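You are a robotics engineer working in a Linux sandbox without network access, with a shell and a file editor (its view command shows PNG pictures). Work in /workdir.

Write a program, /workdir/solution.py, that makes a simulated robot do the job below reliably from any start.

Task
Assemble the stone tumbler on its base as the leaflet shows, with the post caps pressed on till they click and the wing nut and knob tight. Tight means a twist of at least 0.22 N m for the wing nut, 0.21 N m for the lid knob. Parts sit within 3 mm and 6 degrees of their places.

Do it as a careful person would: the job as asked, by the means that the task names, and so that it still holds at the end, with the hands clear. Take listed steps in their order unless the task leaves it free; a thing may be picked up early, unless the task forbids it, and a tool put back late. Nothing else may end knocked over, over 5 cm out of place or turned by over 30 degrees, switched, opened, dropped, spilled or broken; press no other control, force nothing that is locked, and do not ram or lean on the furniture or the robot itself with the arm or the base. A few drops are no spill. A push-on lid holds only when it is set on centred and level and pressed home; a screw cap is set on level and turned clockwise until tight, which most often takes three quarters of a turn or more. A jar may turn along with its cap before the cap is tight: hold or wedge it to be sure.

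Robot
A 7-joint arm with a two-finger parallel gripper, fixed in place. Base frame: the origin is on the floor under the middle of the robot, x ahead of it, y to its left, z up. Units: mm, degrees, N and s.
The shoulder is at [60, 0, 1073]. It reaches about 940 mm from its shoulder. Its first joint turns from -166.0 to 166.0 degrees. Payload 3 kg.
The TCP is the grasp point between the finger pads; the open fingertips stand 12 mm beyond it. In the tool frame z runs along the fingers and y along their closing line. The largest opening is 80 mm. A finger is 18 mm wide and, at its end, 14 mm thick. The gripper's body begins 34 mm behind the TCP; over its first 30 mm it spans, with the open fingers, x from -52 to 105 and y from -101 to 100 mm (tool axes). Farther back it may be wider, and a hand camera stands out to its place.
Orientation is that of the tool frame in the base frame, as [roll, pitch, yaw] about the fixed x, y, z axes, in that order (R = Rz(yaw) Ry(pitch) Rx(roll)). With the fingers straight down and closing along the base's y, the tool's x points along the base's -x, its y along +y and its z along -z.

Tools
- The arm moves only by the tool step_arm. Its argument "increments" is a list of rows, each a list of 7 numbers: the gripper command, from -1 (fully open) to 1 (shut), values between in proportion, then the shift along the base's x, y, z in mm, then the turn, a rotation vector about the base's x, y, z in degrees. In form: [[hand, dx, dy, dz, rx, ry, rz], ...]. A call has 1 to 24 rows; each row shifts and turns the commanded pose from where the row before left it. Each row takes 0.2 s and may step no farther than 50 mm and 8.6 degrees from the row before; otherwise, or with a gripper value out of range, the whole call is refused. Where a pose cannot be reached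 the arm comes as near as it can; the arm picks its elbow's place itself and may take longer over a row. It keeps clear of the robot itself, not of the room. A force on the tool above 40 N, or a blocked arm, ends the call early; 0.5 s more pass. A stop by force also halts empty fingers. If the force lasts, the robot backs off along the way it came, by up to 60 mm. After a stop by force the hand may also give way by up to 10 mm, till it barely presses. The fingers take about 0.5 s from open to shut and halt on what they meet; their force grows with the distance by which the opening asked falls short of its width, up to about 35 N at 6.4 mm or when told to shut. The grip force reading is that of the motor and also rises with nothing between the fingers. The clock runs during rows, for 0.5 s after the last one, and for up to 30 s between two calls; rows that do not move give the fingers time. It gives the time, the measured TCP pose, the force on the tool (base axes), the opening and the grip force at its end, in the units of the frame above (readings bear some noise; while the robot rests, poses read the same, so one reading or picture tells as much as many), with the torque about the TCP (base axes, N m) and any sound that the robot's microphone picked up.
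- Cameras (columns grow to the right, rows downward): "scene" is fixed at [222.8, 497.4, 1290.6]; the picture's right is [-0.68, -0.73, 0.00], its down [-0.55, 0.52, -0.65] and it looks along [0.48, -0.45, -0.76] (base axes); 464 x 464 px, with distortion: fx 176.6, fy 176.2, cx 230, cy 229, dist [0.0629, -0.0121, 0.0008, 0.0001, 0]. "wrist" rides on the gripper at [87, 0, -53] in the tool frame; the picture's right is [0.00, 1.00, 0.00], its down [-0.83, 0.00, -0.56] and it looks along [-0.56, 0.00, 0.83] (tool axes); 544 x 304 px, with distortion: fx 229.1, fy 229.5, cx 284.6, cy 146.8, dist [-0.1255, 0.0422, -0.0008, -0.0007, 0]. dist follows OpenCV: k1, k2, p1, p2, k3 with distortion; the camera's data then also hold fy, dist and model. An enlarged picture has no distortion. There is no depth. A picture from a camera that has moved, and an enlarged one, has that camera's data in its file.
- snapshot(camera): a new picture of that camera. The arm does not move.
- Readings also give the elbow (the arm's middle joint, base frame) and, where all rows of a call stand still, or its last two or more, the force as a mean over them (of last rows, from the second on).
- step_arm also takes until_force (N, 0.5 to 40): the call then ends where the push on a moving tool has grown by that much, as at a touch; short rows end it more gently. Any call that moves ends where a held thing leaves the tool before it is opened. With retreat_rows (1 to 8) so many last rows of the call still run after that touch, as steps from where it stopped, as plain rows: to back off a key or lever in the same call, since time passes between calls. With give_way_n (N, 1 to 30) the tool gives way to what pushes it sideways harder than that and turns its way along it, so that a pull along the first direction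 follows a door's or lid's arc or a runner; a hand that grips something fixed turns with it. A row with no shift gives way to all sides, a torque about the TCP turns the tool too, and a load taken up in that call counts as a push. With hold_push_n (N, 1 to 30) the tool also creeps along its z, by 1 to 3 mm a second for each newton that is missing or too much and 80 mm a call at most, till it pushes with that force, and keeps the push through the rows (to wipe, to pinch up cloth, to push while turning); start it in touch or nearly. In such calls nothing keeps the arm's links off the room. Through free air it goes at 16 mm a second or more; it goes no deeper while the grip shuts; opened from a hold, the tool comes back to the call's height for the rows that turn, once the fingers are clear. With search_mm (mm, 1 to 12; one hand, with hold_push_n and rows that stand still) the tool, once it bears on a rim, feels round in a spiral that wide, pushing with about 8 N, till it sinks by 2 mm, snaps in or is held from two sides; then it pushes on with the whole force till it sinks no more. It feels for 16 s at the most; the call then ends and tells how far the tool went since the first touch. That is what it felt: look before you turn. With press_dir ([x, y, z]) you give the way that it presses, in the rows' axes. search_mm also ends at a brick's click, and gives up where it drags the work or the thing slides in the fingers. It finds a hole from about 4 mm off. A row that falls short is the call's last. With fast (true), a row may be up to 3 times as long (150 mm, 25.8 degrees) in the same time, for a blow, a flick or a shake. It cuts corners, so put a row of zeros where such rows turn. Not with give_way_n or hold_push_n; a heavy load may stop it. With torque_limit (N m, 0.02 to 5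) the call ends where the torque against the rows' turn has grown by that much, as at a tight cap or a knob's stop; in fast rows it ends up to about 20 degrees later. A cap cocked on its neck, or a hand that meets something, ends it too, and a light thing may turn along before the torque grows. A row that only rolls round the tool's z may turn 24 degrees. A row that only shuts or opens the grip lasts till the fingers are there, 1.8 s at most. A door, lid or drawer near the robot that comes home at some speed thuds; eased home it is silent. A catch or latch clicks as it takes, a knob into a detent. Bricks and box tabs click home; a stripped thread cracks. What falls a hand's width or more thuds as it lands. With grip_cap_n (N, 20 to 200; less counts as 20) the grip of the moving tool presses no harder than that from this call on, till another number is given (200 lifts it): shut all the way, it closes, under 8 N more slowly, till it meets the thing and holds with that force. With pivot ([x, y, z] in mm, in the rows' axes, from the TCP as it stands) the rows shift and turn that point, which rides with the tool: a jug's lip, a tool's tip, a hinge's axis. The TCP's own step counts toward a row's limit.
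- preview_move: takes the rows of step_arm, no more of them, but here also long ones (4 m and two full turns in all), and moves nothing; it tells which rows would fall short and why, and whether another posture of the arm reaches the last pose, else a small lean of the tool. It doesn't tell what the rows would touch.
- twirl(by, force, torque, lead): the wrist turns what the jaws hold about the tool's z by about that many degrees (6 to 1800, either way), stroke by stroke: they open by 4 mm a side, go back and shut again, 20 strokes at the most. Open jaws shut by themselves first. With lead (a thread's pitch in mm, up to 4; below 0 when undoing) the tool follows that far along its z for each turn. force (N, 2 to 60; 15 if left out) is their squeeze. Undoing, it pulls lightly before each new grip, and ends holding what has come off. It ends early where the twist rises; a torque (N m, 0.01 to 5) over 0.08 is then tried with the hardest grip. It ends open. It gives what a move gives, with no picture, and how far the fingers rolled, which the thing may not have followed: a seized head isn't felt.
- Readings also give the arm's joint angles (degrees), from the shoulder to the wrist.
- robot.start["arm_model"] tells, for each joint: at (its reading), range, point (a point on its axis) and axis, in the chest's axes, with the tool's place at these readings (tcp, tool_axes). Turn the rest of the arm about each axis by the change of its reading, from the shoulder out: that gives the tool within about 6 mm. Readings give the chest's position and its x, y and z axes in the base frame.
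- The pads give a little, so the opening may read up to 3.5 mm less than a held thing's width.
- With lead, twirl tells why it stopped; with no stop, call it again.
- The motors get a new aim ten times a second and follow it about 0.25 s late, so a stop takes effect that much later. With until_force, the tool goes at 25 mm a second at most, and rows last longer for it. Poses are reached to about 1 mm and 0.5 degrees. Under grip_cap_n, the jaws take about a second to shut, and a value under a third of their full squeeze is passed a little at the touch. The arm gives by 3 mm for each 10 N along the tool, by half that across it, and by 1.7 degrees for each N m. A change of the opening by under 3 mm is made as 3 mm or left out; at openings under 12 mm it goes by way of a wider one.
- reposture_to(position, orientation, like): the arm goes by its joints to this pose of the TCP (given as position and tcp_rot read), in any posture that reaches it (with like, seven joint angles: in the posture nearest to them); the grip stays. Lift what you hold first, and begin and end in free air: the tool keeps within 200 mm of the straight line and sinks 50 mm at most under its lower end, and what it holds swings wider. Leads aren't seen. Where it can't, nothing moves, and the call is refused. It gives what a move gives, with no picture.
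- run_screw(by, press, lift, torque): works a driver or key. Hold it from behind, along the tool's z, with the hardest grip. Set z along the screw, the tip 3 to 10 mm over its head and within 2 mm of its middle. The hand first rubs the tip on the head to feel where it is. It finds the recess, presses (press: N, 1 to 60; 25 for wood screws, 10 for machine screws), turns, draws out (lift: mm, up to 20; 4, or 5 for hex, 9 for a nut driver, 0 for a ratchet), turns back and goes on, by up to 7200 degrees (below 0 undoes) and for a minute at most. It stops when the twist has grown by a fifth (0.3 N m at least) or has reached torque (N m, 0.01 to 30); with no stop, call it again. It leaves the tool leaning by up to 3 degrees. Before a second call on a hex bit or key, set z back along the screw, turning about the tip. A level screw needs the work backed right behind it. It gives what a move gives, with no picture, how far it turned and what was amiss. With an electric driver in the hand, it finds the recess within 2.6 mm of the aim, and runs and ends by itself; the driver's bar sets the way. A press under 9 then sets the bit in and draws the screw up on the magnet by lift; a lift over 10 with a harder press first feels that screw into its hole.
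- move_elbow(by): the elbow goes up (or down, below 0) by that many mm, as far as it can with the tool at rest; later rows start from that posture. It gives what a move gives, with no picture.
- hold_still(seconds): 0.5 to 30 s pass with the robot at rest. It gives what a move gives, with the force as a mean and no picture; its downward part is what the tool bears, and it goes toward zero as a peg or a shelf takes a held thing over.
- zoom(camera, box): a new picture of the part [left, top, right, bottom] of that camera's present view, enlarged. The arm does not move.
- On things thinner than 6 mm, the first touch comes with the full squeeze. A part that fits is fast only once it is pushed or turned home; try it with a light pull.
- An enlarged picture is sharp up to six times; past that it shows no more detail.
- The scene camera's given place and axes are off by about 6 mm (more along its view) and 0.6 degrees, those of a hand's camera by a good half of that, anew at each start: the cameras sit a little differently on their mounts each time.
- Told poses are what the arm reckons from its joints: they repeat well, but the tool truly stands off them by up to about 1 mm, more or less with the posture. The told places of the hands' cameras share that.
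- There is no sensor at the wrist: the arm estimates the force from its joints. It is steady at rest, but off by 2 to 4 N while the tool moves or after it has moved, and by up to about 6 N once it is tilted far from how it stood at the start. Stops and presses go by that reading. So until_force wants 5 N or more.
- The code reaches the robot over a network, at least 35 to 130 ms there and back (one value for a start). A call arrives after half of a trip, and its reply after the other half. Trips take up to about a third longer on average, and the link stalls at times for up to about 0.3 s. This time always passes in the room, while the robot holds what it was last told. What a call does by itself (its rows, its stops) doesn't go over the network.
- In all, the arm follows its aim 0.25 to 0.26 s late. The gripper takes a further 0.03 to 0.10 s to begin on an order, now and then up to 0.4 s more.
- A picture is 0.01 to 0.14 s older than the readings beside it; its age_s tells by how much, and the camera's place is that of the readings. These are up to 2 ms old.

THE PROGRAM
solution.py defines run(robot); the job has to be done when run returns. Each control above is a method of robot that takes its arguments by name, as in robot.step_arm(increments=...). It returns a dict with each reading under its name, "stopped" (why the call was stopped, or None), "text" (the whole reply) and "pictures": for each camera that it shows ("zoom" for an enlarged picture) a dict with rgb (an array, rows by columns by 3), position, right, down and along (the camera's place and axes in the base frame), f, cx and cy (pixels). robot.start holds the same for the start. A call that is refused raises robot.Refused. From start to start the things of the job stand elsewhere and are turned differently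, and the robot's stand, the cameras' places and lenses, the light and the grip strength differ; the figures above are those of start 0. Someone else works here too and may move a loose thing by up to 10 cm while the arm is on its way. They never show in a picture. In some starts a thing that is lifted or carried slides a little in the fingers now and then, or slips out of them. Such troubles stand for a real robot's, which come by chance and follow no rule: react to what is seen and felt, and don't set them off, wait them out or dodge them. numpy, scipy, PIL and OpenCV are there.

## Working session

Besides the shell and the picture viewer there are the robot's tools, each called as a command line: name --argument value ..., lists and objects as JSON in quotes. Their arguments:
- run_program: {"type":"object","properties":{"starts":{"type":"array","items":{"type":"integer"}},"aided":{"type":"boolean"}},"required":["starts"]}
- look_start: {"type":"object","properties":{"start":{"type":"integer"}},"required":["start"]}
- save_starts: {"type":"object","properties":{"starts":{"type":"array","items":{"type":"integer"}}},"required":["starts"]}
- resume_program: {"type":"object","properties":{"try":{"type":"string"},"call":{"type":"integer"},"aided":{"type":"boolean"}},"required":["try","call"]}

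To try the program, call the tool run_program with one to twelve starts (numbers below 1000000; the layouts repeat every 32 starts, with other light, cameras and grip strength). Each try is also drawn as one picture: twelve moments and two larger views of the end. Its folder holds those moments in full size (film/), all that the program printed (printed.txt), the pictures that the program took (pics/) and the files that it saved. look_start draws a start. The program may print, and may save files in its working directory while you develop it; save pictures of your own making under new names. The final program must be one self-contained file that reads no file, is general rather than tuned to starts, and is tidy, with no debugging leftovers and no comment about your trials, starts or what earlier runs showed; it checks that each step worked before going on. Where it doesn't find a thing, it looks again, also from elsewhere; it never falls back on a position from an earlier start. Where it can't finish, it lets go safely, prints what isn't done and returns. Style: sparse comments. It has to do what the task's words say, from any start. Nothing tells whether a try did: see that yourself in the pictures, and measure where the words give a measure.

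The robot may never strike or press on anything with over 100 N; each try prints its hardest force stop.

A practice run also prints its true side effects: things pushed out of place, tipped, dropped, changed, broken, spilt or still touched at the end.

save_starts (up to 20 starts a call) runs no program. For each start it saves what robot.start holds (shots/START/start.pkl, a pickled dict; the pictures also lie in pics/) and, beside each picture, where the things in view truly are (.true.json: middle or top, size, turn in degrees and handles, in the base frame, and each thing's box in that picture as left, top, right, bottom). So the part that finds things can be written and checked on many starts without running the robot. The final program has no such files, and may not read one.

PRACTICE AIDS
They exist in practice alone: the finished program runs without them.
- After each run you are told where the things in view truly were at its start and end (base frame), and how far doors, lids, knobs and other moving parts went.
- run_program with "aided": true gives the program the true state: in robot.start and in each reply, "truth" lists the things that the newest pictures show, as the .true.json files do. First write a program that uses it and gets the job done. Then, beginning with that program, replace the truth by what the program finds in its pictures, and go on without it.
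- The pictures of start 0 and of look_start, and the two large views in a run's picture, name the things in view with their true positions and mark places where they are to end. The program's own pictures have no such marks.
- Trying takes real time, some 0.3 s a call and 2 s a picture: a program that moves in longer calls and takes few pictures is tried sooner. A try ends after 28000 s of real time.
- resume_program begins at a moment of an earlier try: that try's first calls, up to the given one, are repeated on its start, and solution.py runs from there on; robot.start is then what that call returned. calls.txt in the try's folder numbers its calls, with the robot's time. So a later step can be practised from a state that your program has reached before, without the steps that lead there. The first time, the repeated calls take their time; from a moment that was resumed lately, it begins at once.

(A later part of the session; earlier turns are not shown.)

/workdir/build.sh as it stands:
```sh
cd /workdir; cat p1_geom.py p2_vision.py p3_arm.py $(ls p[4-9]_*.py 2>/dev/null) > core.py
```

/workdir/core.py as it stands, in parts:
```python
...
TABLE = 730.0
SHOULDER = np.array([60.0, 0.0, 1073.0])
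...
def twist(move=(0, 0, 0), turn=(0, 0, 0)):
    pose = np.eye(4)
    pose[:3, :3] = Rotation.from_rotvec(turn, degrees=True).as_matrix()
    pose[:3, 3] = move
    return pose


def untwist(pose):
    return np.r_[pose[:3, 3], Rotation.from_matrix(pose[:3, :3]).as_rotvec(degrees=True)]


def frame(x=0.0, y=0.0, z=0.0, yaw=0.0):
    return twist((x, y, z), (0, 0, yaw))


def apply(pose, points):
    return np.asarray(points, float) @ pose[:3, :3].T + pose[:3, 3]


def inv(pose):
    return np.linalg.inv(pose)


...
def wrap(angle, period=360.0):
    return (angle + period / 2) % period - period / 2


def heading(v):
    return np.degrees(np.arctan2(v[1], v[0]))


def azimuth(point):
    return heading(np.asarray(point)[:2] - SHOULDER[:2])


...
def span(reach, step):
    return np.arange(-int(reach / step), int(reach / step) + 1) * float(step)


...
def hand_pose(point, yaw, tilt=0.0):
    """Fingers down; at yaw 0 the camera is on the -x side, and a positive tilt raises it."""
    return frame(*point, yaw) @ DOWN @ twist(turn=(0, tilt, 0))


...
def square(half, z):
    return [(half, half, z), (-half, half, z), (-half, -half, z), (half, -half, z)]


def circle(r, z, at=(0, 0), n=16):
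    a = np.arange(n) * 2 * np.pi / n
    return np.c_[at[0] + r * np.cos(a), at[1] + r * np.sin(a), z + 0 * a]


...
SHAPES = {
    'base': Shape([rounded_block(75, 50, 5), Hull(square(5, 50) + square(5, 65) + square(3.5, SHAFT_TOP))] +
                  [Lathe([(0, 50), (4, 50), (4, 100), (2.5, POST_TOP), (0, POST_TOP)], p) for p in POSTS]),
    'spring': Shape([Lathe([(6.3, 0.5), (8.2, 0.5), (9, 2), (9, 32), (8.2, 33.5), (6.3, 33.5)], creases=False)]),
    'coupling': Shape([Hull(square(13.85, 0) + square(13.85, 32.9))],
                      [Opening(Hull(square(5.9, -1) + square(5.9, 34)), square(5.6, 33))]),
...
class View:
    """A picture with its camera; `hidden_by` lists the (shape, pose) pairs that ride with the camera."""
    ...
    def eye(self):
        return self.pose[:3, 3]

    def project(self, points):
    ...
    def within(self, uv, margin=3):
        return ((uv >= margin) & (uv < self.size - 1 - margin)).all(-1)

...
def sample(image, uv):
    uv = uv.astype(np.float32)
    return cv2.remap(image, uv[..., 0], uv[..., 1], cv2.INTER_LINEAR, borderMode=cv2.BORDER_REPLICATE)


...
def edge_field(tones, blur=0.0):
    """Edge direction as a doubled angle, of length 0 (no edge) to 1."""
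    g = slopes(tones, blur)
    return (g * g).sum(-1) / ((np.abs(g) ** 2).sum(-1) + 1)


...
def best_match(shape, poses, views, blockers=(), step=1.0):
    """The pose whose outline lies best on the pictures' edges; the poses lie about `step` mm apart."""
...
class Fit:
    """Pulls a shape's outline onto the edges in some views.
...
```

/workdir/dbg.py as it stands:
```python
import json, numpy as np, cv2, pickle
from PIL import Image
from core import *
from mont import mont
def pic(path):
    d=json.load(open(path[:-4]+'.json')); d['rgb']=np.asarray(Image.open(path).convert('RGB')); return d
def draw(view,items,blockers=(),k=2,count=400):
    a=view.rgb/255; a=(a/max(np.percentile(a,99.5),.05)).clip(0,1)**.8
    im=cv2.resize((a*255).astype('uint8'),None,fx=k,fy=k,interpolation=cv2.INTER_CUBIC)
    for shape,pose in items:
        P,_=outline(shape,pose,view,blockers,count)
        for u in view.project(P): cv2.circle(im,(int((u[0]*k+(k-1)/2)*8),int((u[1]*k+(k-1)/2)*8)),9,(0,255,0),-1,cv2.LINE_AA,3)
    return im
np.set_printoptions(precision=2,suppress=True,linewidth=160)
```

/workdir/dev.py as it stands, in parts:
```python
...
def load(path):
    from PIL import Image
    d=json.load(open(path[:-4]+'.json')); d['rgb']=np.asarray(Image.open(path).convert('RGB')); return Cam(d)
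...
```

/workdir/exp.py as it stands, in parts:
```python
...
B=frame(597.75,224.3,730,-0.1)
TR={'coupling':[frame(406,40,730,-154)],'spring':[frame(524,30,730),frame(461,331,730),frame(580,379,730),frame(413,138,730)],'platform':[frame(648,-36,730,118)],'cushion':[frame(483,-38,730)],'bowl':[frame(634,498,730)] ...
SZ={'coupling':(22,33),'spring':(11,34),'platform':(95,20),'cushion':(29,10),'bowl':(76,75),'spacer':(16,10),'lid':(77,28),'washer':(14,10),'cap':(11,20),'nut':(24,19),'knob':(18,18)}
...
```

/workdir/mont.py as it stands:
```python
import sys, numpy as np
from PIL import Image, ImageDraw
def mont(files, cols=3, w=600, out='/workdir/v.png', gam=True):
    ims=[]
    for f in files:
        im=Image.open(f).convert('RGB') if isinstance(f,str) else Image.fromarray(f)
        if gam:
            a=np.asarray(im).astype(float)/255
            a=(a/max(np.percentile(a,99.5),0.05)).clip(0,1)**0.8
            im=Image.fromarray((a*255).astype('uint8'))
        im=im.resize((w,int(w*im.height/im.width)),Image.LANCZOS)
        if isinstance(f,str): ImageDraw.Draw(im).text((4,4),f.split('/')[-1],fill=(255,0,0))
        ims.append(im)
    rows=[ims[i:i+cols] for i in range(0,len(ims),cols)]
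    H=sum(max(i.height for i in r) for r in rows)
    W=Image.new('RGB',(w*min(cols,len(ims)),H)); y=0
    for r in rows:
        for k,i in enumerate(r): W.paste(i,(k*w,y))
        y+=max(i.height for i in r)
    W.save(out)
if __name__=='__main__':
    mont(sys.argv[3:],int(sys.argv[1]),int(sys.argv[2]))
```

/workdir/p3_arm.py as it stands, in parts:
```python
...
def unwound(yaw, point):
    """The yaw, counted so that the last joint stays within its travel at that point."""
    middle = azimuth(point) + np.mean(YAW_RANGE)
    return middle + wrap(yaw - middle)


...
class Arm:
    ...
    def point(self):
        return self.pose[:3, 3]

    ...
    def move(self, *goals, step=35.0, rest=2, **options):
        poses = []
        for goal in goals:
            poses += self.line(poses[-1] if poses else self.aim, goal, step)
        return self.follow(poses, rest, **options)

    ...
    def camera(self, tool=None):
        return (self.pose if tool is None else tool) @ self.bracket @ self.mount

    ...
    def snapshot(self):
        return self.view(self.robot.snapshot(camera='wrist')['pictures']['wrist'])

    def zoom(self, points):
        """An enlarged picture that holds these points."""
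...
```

View /workdir/v.png

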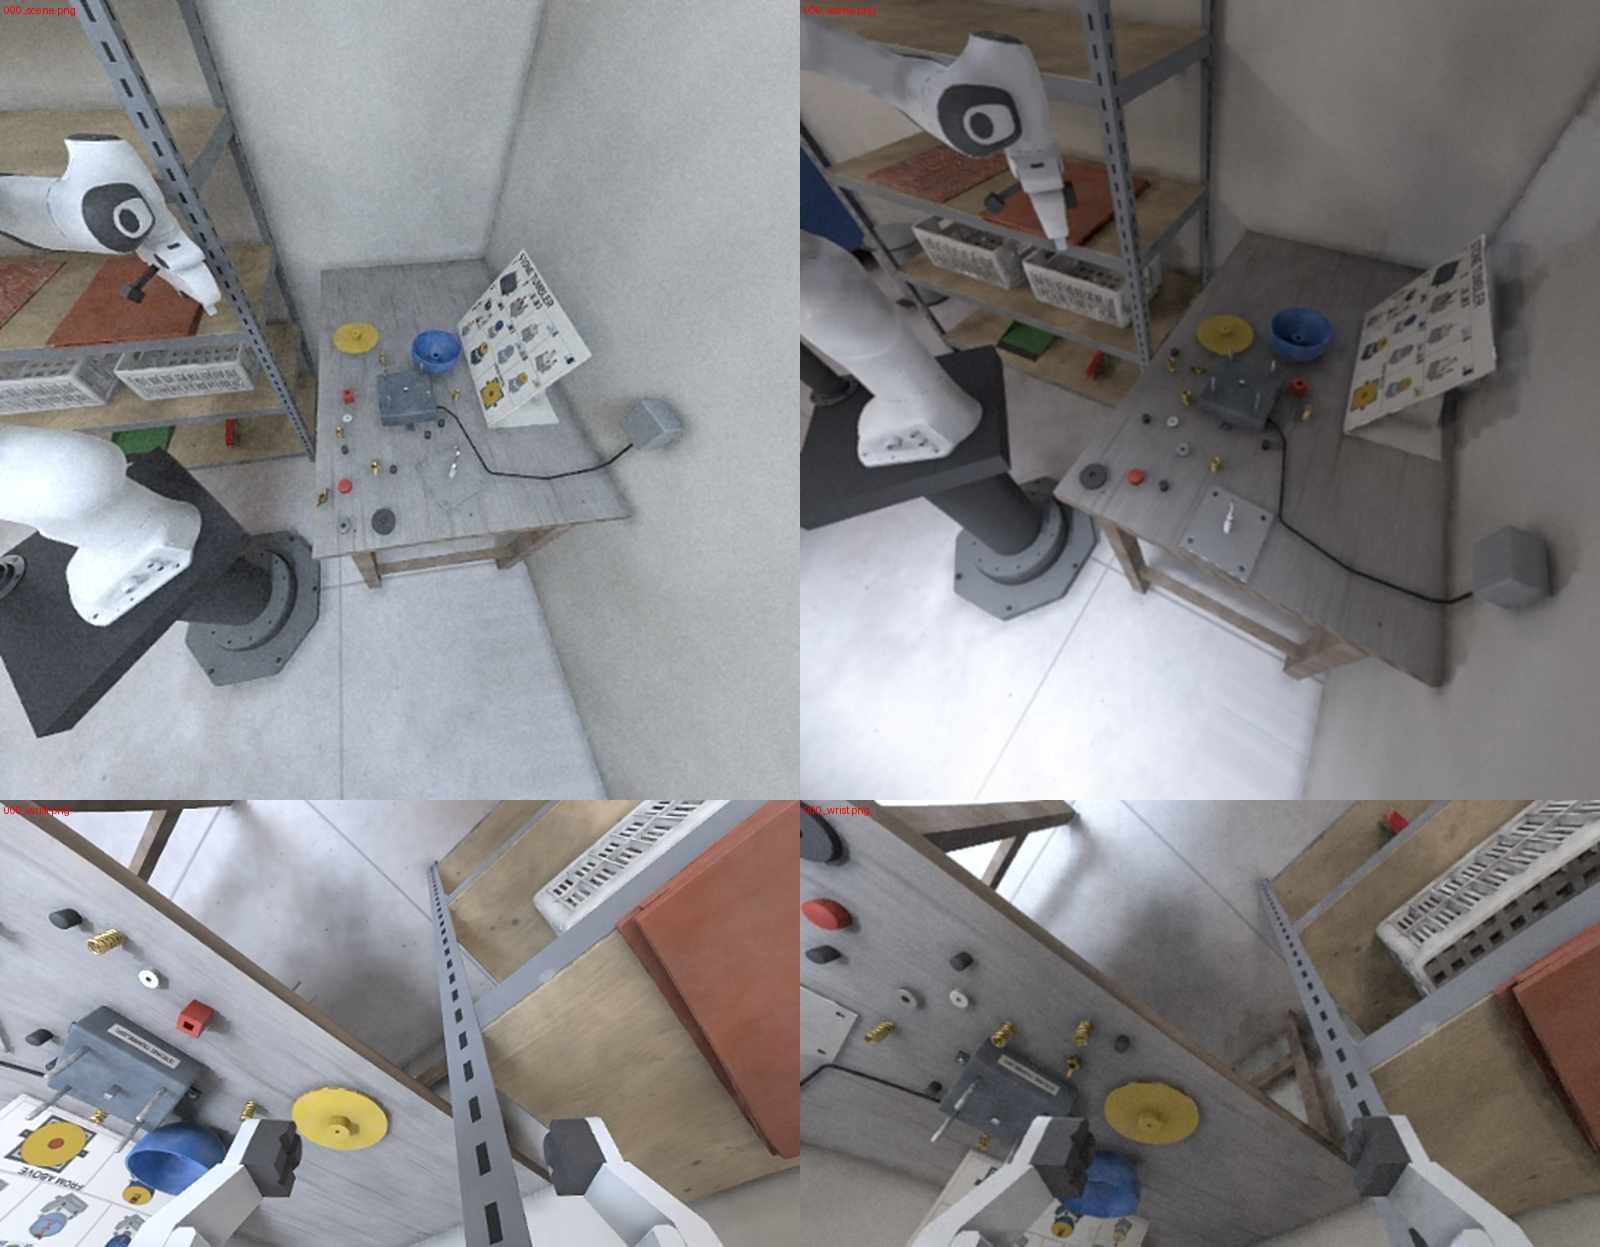

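```bash
cd /workdir; cat > bases.py <<'E'
BASES={0:(597,225,0),1:(654,-190,-45),2:(600,329,0),3:(672,-160,-45),4:(600,221,0),5:(594,224,0),6:(645,317,0),7:(591,365,0),8:(600,338,0),9:(345,575,45),10:(660,335,0),11:(675,242,0),12:(261,572,45),13:(648,215,0),14:(495,326,0),15:(705,116,0)}
NAMES={'drive coupling':'coupling','coil spring':'spring','bowl platform':'platform','bowl cushion':'cushion','tumbler bowl':'bowl','steel spacer':'spacer','bowl lid':'lid','nylon washer':'washer','post cap':'cap','wing nut':'nut','lid knob':'knob'}
E
cat > t4.py <<'E'
from dbg import *
from bases import *
tiles=[]
C={'coupling':(255,0,0),'spring':(255,200,0),'platform':(180,180,180),'cushion':(90,90,90),'bowl':(0,80,255),'spacer':(0,255,255),'lid':(255,255,0),'washer':(255,255,255),'cap':(160,0,255),'nut':(0,255,0),'knob':(255,100,100)}
for s in range(16):
    B=frame(*BASES[s][:2],730,BASES[s][2]); seen=[]
    for c in('scene','wrist'):
        for t in json.load(open(f'shots/{s}/pics/000_{c}.true.json'))['things']:
            if not any(np.allclose(t['centre'],x['centre']) for x in seen): seen.append(t)
    im=np.zeros((330,460,3),'uint8'); S=2.4; px=lambda p:(int(230-p[1]/S),int(100-p[0]/S))
    cv2.rectangle(im,px((75,75)),px((-75,-75)),(100,140,160),1); cv2.circle(im,px(apply(inv(B),SHOULDER)),5,(255,0,0),-1); cv2.circle(im,px(apply(inv(B),SHOULDER)),int(790/S),(120,0,0),1); cv2.circle(im,px(apply(inv(B),SHOULDER)),int(300/S),(120,0,0),1)
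    o=[]
    for t in seen:
        k=NAMES.get(t['name'],t['name']); p=apply(inv(B),t['centre']); cv2.circle(im,px(p),int(t['size'][0]/2/S)+1,C.get(k,(255,0,255)),-1 if t['size'][0]<60 else 1)
        if k not in C: print(k)
        o.append((np.abs(p[:2]).max(),k,p[:2]))
    o.sort(key=lambda x:x[0]); P=np.array([t['centre'][:2] for t in seen]); R=np.array([t['size'][0]/2 for t in seen]); D=np.linalg.norm(P[:,None]-P,axis=-1)-R-R[:,None]+np.eye(len(P))*999
    print(s,len(seen),[(k,*p.round().astype(int).tolist()) for _,k,p in o[:4]],'gap',D.min().round())
    cv2.putText(im,str(s),(5,20),0,.7,(255,255,0),2); tiles.append(im)
mont(tiles,4,460,gam=False)
E
python3 t4.py
```

```text
0 16 [('cap', 106, 92), ('washer', -114, -33), ('spacer', -58, -129), ('nut', 58, -133)] gap 25.0
1 16 [('cap', 86, -92), ('cap', 44, -123), ('bowl', 115, 134), ('spring', 147, -10)] gap 26.0
2 16 [('cap', -99, 66), ('cap', 107, 28), ('spring', -126, 2), ('spacer', -155, -72)] gap 28.0
3 16 [('spring', -100, -46), ('cap', 105, -86), ('nut', -113, 51), ('washer', -101, -115)] gap 32.0
4 16 [('cap', -99, -30), ('coupling', -114, -109), ('spring', -109, 116), ('spacer', -116, 56)] gap 34.0
5 16 [('spring', 90, -115), ('cap', -36, 126), ('spring', 133, -28), ('cap', -136, 5)] gap 26.0
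6 16 [('coupling', -107, 46), ('spring', -74, 117), ('spring', -67, -118), ('cap', -121, -30)] gap 32.0
7 16 [('spring', -93, 74), ('coupling', -120, -119), ('cap', 104, -121), ('spring', 129, 90)] gap 25.0
8 16 [('coupling', -19, 112), ('cap', 121, -40), ('spring', 122, 80), ('cap', -144, -14)] gap 29.0
9 16 [('cap', -93, -100), ('spring', 109, -10), ('spring', 49, -129), ('spring', -37, -136)] gap 24.0
10 16 [('spring', 103, -28), ('spring', -12, 109), ('cap', -112, -26), ('cap', 125, 30)] gap 30.0
11 16 [('spacer', -19, -74), ('coupling', -107, -50), ('washer', 79, -114), ('cap', 123, -77)] gap 26.0
12 16 [('cap', -99, -55), ('cap', -93, 117), ('spring', -120, -97), ('spring', 132, 56)] gap 21.0
13 16 [('nut', -101, 73), ('cap', -115, 13), ('cushion', -54, -137), ('cap', -137, -79)] gap 15.0
14 16 [('cap', 110, 12), ('spring', -112, 30), ('cap', -114, 69), ('coupling', 92, 115)] gap 21.0
15 16 [('spring', 89, 76), ('washer', -82, -114), ('spring', 119, 22), ('spring', -138, -83)] gap 23.0
```

View /workdir/v.png

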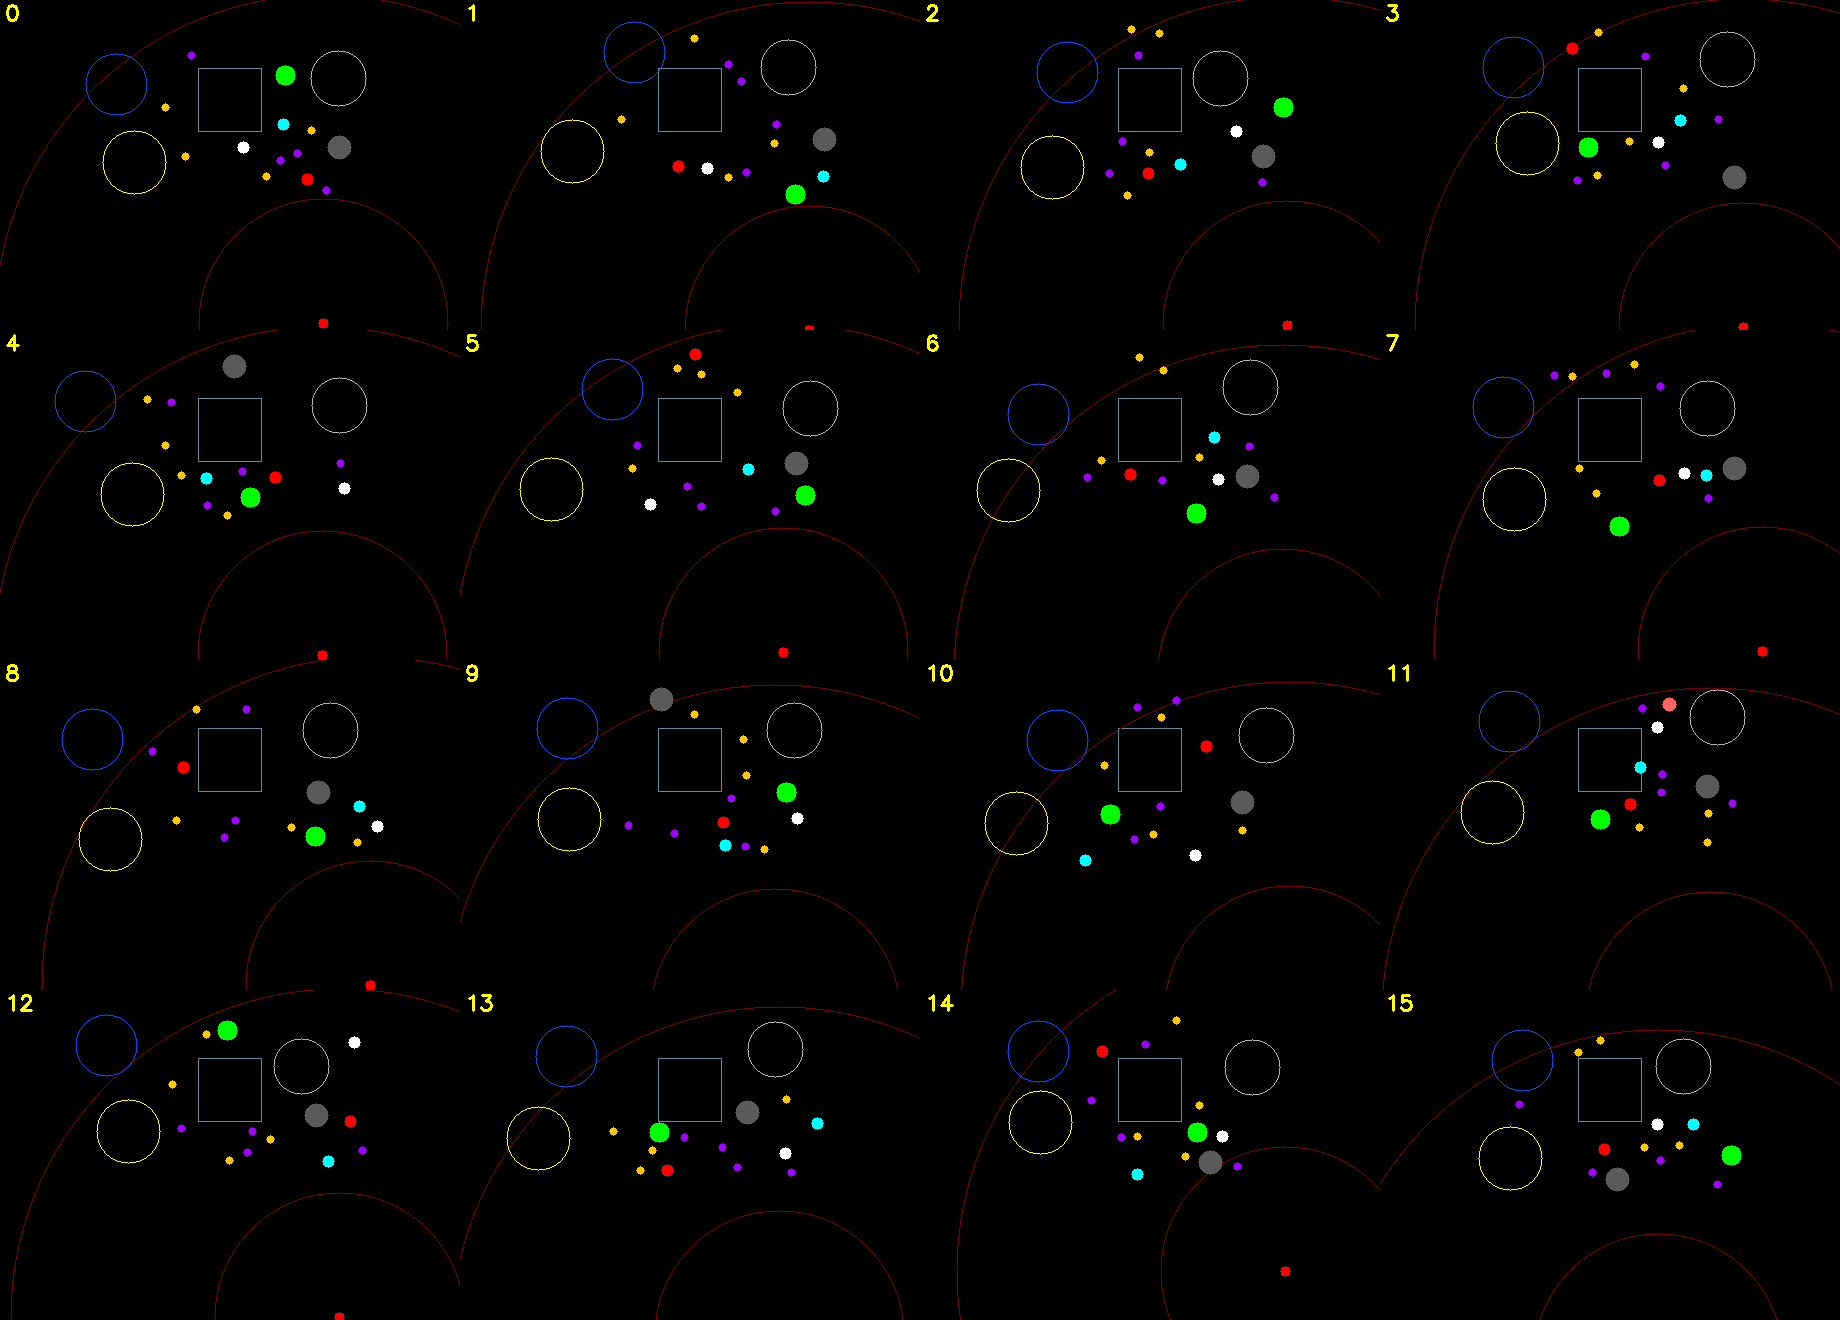

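```bash
cd /workdir
cat > p4_find.py <<'E'


# ---------------------------------------------------------------- finding things

def stencil(shape, z, yaw, step):
    """The outline of the face at that height, as weights for an edge field."""
    points, tangents = shape.edges(np.array([0.01, 0.02, 1e4]), step / 2)
    keep = np.abs(points[:, 2] - z) < 6
    turn = np.exp(1j * np.radians(yaw))
    cells, tangents = (turn * (v[keep, 0] + 1j * v[keep, 1]) for v in (points / step, tangents))
    n = int(np.abs(cells).max()) + 2
    weights = np.zeros((2 * n + 1, 2 * n + 1), complex)
    np.add.at(weights, (np.round(cells.imag).astype(int) + n, np.round(cells.real).astype(int) + n), -tangents ** 2)
    return weights / len(cells)


def disc(radius):
    mask = np.hypot(*np.meshgrid(span(radius, 1), span(radius, 1))) <= radius
    return np.float32(mask / mask.sum())


def ground_tone(tones, size):
    coarse = np.clip((tones[::2, ::2] - np.median(tones[::4, ::4], (0, 1))) * (60, 250, 250) + 128.5, 0, 255)
    coarse = cv2.medianBlur(coarse.astype(np.uint8), int(size / 4) * 2 + 1).astype(np.float32)
    ground = (coarse - 128) / (60, 250, 250) + np.median(tones[::4, ::4], (0, 1))
    return cv2.resize(ground, tones.shape[1::-1])


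def base_candidates(view, count):
    step = 3.0
    x, y = np.meshgrid(np.arange(-300, 1000, step), np.arange(-900, 900, step))
    grid = np.stack([x, y, TABLE + 0 * x], -1)
    uv = view.project(grid + (0, 0, 47))
    tones = sample(view.tones, uv)
    field = edge_field(tones, 0.7) * view.within(uv)
    yaws = np.arange(0, 90, 3)
    edges = np.array([sum(cv2.filter2D(np.float32(part(field)), -1, np.float32(part(stencil(SHAPES['base'], 47, yaw, step))))
                          for part in (np.real, np.imag)) for yaw in yaws])
    contrast = tones - ground_tone(tones, 375 / step)
    like = np.exp(-0.5 * (((contrast[..., 1:] - (-0.1, -0.1)) / 0.07) ** 2).sum(-1))
    r = np.hypot(x - SHOULDER[0], y)
    score = (edges.max(0) + 0.1) * cv2.filter2D(like * view.within(uv), -1, disc(70 / step)) * (r > 300) * (r < 850)
    found = []
    for _ in range(count):
        i = np.unravel_index(score.argmax(), score.shape)
        found.append((frame(*grid[i], yaws[edges[:, i[0], i[1]].argmax()]), score[i]))
        cv2.circle(score, (int(i[1]), int(i[0])), 30, -1, -1)
    return found


def around(pose, reach, step, yaws=(0,), lifts=(0,)):
    return [pose @ frame(x, y, z, yaw) for x in span(reach, step) for y in span(reach, step) for z in lifts for yaw in yaws]


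def calibrate(views, base):
    """The hand camera's true mounting and the base's pose that best explain these views of the base."""
    mount, shape = np.eye(4), SHAPES['base']
    for first in (True, False):
        sightings = []
        for view in views:
            view.pose = view.told @ mount
            pose = best_match(shape, around(base, 9, 1.5, (-1.5, 0, 1.5), (-4, 0, 4)), [view], step=1.5)[0] if first else base
            fit = Fit(shape, pose, [view], (8, 8, 8, 2, 2, 3), reach=2.0 if first else 1.0, count=900)
            spread = np.linalg.inv(fit.information) + np.diag([0.15, 0.15, 0.3, 0.1, 0.1, 0.05]) ** 2
            sightings.append((inv(fit.pose) @ view.pose, view.told, np.linalg.cholesky(np.linalg.inv(spread)).T))

        def misfit(x):
            errors = [weight @ untwist(seen @ inv(told @ twist(x[:3], x[3:6])) @ frame(*x[6:]))
                      for seen, told, weight in sightings]
            return np.r_[np.concatenate(errors), x[:3] / 5, x[3:6] / 0.6, (x[8] - TABLE) / 1.0]

        result = least_squares(misfit, np.r_[untwist(mount), base[:3, 3], heading(base[:2, 0])], loss='soft_l1')
        mount, base = twist(result.x[:3], result.x[3:6]), frame(*result.x[6:])
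        print('cal', result.x, np.abs(result.fun).max(), np.sqrt((result.fun ** 2).mean()))
    return mount, base
E
sh build.sh; cat > collect.py <<'E'
from dbg import *
def run(robot):
    a=Arm(robot); truth={}
    def note(r):
        for t in r.get('truth',[]): truth[(t['name'],*t['centre'])]=t
        return r
    data={'scene':robot.start['pictures']['scene'],'zooms':[],'cal':[],'survey':[]}
    v=View(data['scene']); S=SHAPES['base']; best=None
    for pose,score in base_candidates(v,3):
        uv=v.project(apply(pose,np.vstack([circle(150,0),circle(130,100)]))); h=(uv.max(0)-uv.min(0)).max()/2; c=np.clip((uv.max(0)+uv.min(0))/2,h,v.size-h)
        p=robot.zoom(camera='scene',box=[*map(float,c-h),*map(float,c+h)])['pictures']['zoom']; data['zooms'].append((p,pose)); z=View(p)
        q,s=best_match(S,around(pose,45,3,span(9,3)),[z],step=3); f=Fit(S,q,[z],(5,5,5,0,0,3),reach=3)
        print(untwist(pose),round(score,2),untwist(f.pose),round(s,2),round(f.quality,2))
        if best is None or s*score**.5>best[0]: best=(s*score**.5,f.pose)
    B=best[1]; az=azimuth(B[:3,3]); B=frame(*B[:2,3],730,az-22+wrap(heading(B[:2,0])-az+22,90))
    r0=min(np.linalg.norm(a.point[:2]-SHOULDER[:2]),400); az0=azimuth(a.point)
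    a.move(*[hand_pose(apply(frame(60,0,0,t),(r0,0,1040)),0) for t in np.linspace(az0,az,6)])
    a.move(hand_pose(B[:3,3]+(0,0,270),az,15))
    v=a.snapshot(); data['first']=v
    q,s=best_match(S,around(B,45,3,span(9,3)),[v],step=3); f=Fit(S,q,[v],(5,5,0,0,0,3),reach=3); B=f.pose; print('wrist',untwist(B),s,f.quality)
    box=lambda:apply(B,square(85,0)+square(85,50)+square(60,108))
    views=[a.zoom(box())]
    for yaw,z in((-90,160),(0,160),(90,160),(180,160),(180,280)):
        a.move(hand_pose(B[:3,3]+(0,0,z),az+yaw,15*(z>200)),rest=4); views.append(a.zoom(box()))
        if a.stopped: print(a.stopped)
    data['cal']=views; data['B0']=B
    a.mount,B=calibrate(views,B); data['mount']=a.mount; data['B']=B
    for i,v in enumerate(views):
        v.pose=v.told@a.mount; cv2.imwrite(f'cal{i}.png',draw(v,[(S,B)])[...,::-1])
    for u,vs,turn in((90,(270,90,-90,-270),180),(-120,(-270,-90,90,250),0)):
        for w in vs:
            t=apply(B,(u,w,0)); yaw=unwound(np.clip(wrap(heading(B[:2,0])-azimuth(t)),-60,15)+azimuth(t)+turn,t)
            H=hand_pose((0,0,0),yaw,25); C=a.camera(H); p=t-C[:3,2]*330-C[:3,3]
            d=p[:2]-SHOULDER[:2]; r=np.linalg.norm(d); p[:2]=SHOULDER[:2]+d/r*np.clip(r,330,800 if turn else 680)
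            a.move(hand_pose(p,yaw,25),rest=4)
            if a.stopped: print(u,w,a.stopped)
            vv=[a.view(note(robot.snapshot(camera='wrist'))['pictures']['wrist'])]
            for bx in([110,10,300,250],[260,10,450,250]):
                vv.append(a.view(note(robot.zoom(camera='wrist',box=bx))['pictures']['zoom']))
            data['survey'].append(vv)
    data['truth']=list(truth.values()); print(len(truth),'things',a.reply['t'])
    for v in [data['first'],*data['cal'],*sum(data['survey'],[])]: v.__dict__.pop('tones',None); v.hidden_by=[]
    pickle.dump(data,open('data.pkl','wb'))
E
cat > solution.py <<'E'
import sys; sys.path.insert(0,'/workdir')
from collect import run
E
```

```text
(no output)
```

run_program --starts '[0,1]' --aided true

```text
start 0: the program ran to its end; ended at 70 s after 50 calls; force stops 0; side effects: none; picture: runs/025_start0/film.png
truly, at the start (base frame, mm): drive coupling middle [406.0, 40.0, 746.0], turned -154.0 degrees; coil spring middle [524.0, 30.0, 747.0], turned 138.0 degrees; coil spring middle [461.0, 331.0, 747.0], turned 34.0 degrees; coil spring middle [580.0, 379.0, 747.0], turned -102.0 degrees; coil spring middle [413.0, 138.0, 747.0], turned -177.0 degrees; bowl platform middle [648.0, -36.0, 794.0], turned 118.0 degrees; bowl cushion middle [483.0, -38.0, 735.0], turned -90.0 degrees; tumbler bowl middle [634.0, 498.0, 767.0], turned 92.0 degrees; steel spacer middle [539.0, 96.0, 735.0], turned 68.0 degrees; bowl lid middle [447.0, 454.0, 744.0], turned -94.0 degrees; nylon washer middle [483.0, 192.0, 735.0], turned 141.0 degrees; post cap middle [703.0, 317.0, 740.0], turned -6.0 degrees; post cap middle [468.0, 64.0, 740.0], turned -159.0 degrees; post cap middle [452.0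, 104.0, 740.0], turned 83.0 degrees; post cap middle [380.0, -7.0, 740.0], turned 79.0 degrees; wing nut middle [655.0, 92.0, 739.0], turned -16.0 degrees
truly, at the end (base frame, mm): drive coupling middle [406.0, 40.0, 746.0], turned -154.0 degrees; coil spring middle [524.0, 30.0, 747.0], turned 138.0 degrees; coil spring middle [461.0, 331.0, 747.0], turned 34.0 degrees; coil spring middle [580.0, 379.0, 747.0], turned -102.0 degrees; coil spring middle [413.0, 138.0, 747.0], turned -177.0 degrees; bowl platform middle [648.0, -36.0, 794.0], turned 118.0 degrees; bowl cushion middle [483.0, -38.0, 735.0], turned -90.0 degrees; tumbler bowl middle [634.0, 498.0, 767.0], turned 92.0 degrees; steel spacer middle [539.0, 96.0, 735.0], turned 68.0 degrees; bowl lid middle [447.0, 454.0, 744.0], turned -94.0 degrees; nylon washer middle [483.0, 192.0, 735.0], turned 141.0 degrees; post cap middle [703.0, 317.0, 740.0], turned -6.0 degrees; post cap middle [468.0, 64.0, 740.0], turned -159.0 degrees; post cap middle [452.0, 104.0, 740.0], turned 83.0 degrees; post cap middle [380.0, -7.0, 740.0], turned 79.0 degrees; wing nut middle [655.0, 92.0, 739.0], turned -16.0 degrees
[597. 228. 730.   0.   0.   0.] 0.59 [589.87 230.43 734.48   0.     0.    -0.36] 0.49 0.74
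[255. 570. 730.   0.   0.   0.] 0.2 [257.98 609.66 722.49   0.     0.    -3.19] 0.22 0.29
[273. 480. 730.   0.   0.  75.] 0.14 [255.83 518.43 732.06   0.    -0.    83.44] 0.17 0.2
wrist [597.33 222.46 730.     0.     0.    -0.29] 0.3127364573043769 0.47195470101790854
cal [  1.78   2.98  -3.06   0.25  -0.05  -0.01 597.67 223.95 729.48  -0.19] 3.395881964736889 0.7807803438619887
cal [  1.78   2.99  -3.07   0.26  -0.05  -0.01 597.67 223.95 729.48  -0.19] 3.3836370631548425 0.7809983071153238
16 things 70.2

start 1: the program ran to its end; ended at 72 s after 50 calls; force stops 0; side effects: none; picture: runs/025_start1/film.png
truly, at the start (base frame, mm): drive coupling middle [561.0, -58.0, 746.0], turned 56.0 degrees; coil spring middle [438.0, -260.0, 747.0], turned -131.0 degrees; coil spring middle [737.0, -41.0, 747.0], turned -151.0 degrees; coil spring middle [457.0, -125.0, 747.0], turned -142.0 degrees; coil spring middle [751.0, -301.0, 747.0], turned -147.0 degrees; bowl platform middle [543.0, -413.0, 794.0], turned 66.0 degrees; bowl cushion middle [359.0, -351.0, 735.0], turned 156.0 degrees; tumbler bowl middle [830.0, -176.0, 767.0], turned 46.0 degrees; steel spacer middle [298.0, -288.0, 735.0], turned -144.0 degrees; bowl lid middle [765.0, 97.0, 744.0], turned 36.0 degrees; nylon washer middle [508.0, -102.0, 735.0], turned 176.0 degrees; post cap middle [467.0, -295.0, 740.0], turned 174.0 degrees; post cap middle [434.0, -163.0, 740.0], turned -76.0 degrees; post cap middle [650.0, -316.0, 740.0], turned 55.0 degrees; post cap middle [598.0, -308.0, 740.0], turned 120.0 degrees; wing nut middle [314.0, -208.0, 739.0], turned 11.0 degrees
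truly, at the end (base frame, mm): drive coupling middle [561.0, -58.0, 746.0], turned 56.0 degrees; coil spring middle [438.0, -260.0, 747.0], turned -131.0 degrees; coil spring middle [737.0, -41.0, 747.0], turned -151.0 degrees; coil spring middle [457.0, -125.0, 747.0], turned -142.0 degrees; coil spring middle [751.0, -301.0, 747.0], turned -147.0 degrees; bowl platform middle [543.0, -413.0, 794.0], turned 66.0 degrees; bowl cushion middle [359.0, -351.0, 735.0], turned 156.0 degrees; tumbler bowl middle [830.0, -176.0, 767.0], turned 46.0 degrees; steel spacer middle [298.0, -288.0, 735.0], turned -144.0 degrees; bowl lid middle [765.0, 97.0, 744.0], turned 36.0 degrees; nylon washer middle [508.0, -102.0, 735.0], turned 176.0 degrees; post cap middle [467.0, -295.0, 740.0], turned 174.0 degrees; post cap middle [434.0, -163.0, 740.0], turned -76.0 degrees; post cap middle [650.0, -316.0, 740.0], turned 55.0 degrees; post cap middle [598.0, -308.0, 740.0], turned 120.0 degrees; wing nut middle [314.0, -208.0, 739.0], turned 11.0 degrees
[ 654. -189.  730.    0.    0.   45.] 0.37 [ 662.3  -186.4   720.37   -0.     -0.     45.27] 0.42 0.52
[615. 636. 730.   0.   0.  87.] 0.23 [634.04 639.59 731.21   0.    -0.    90.87] 0.14 0.15
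[594. 543. 730.   0.   0.  66.] 0.13 [572.59 511.18 727.72  -0.    -0.    59.52] 0.14 0.18
wrist [ 654.7  -191.61  730.     -0.      0.    -44.7 ] 0.41231100650632085 0.6122303727772037
cal [  -1.03   -2.13   -2.29   -0.05   -0.01    0.22  652.6  -191.94  729.63  -45.01] 2.120121206938537 0.6870793507371414
cal [  -1.02   -2.12   -2.3    -0.05   -0.01    0.23  652.61 -191.94  729.65  -45.01] 2.1406797571916028 0.689202725192059
16 things 71.5
```

```bash
cd /workdir; python3 mont.py 3 660 runs/025_start0/cal?.png
```

```text
(no output)
```

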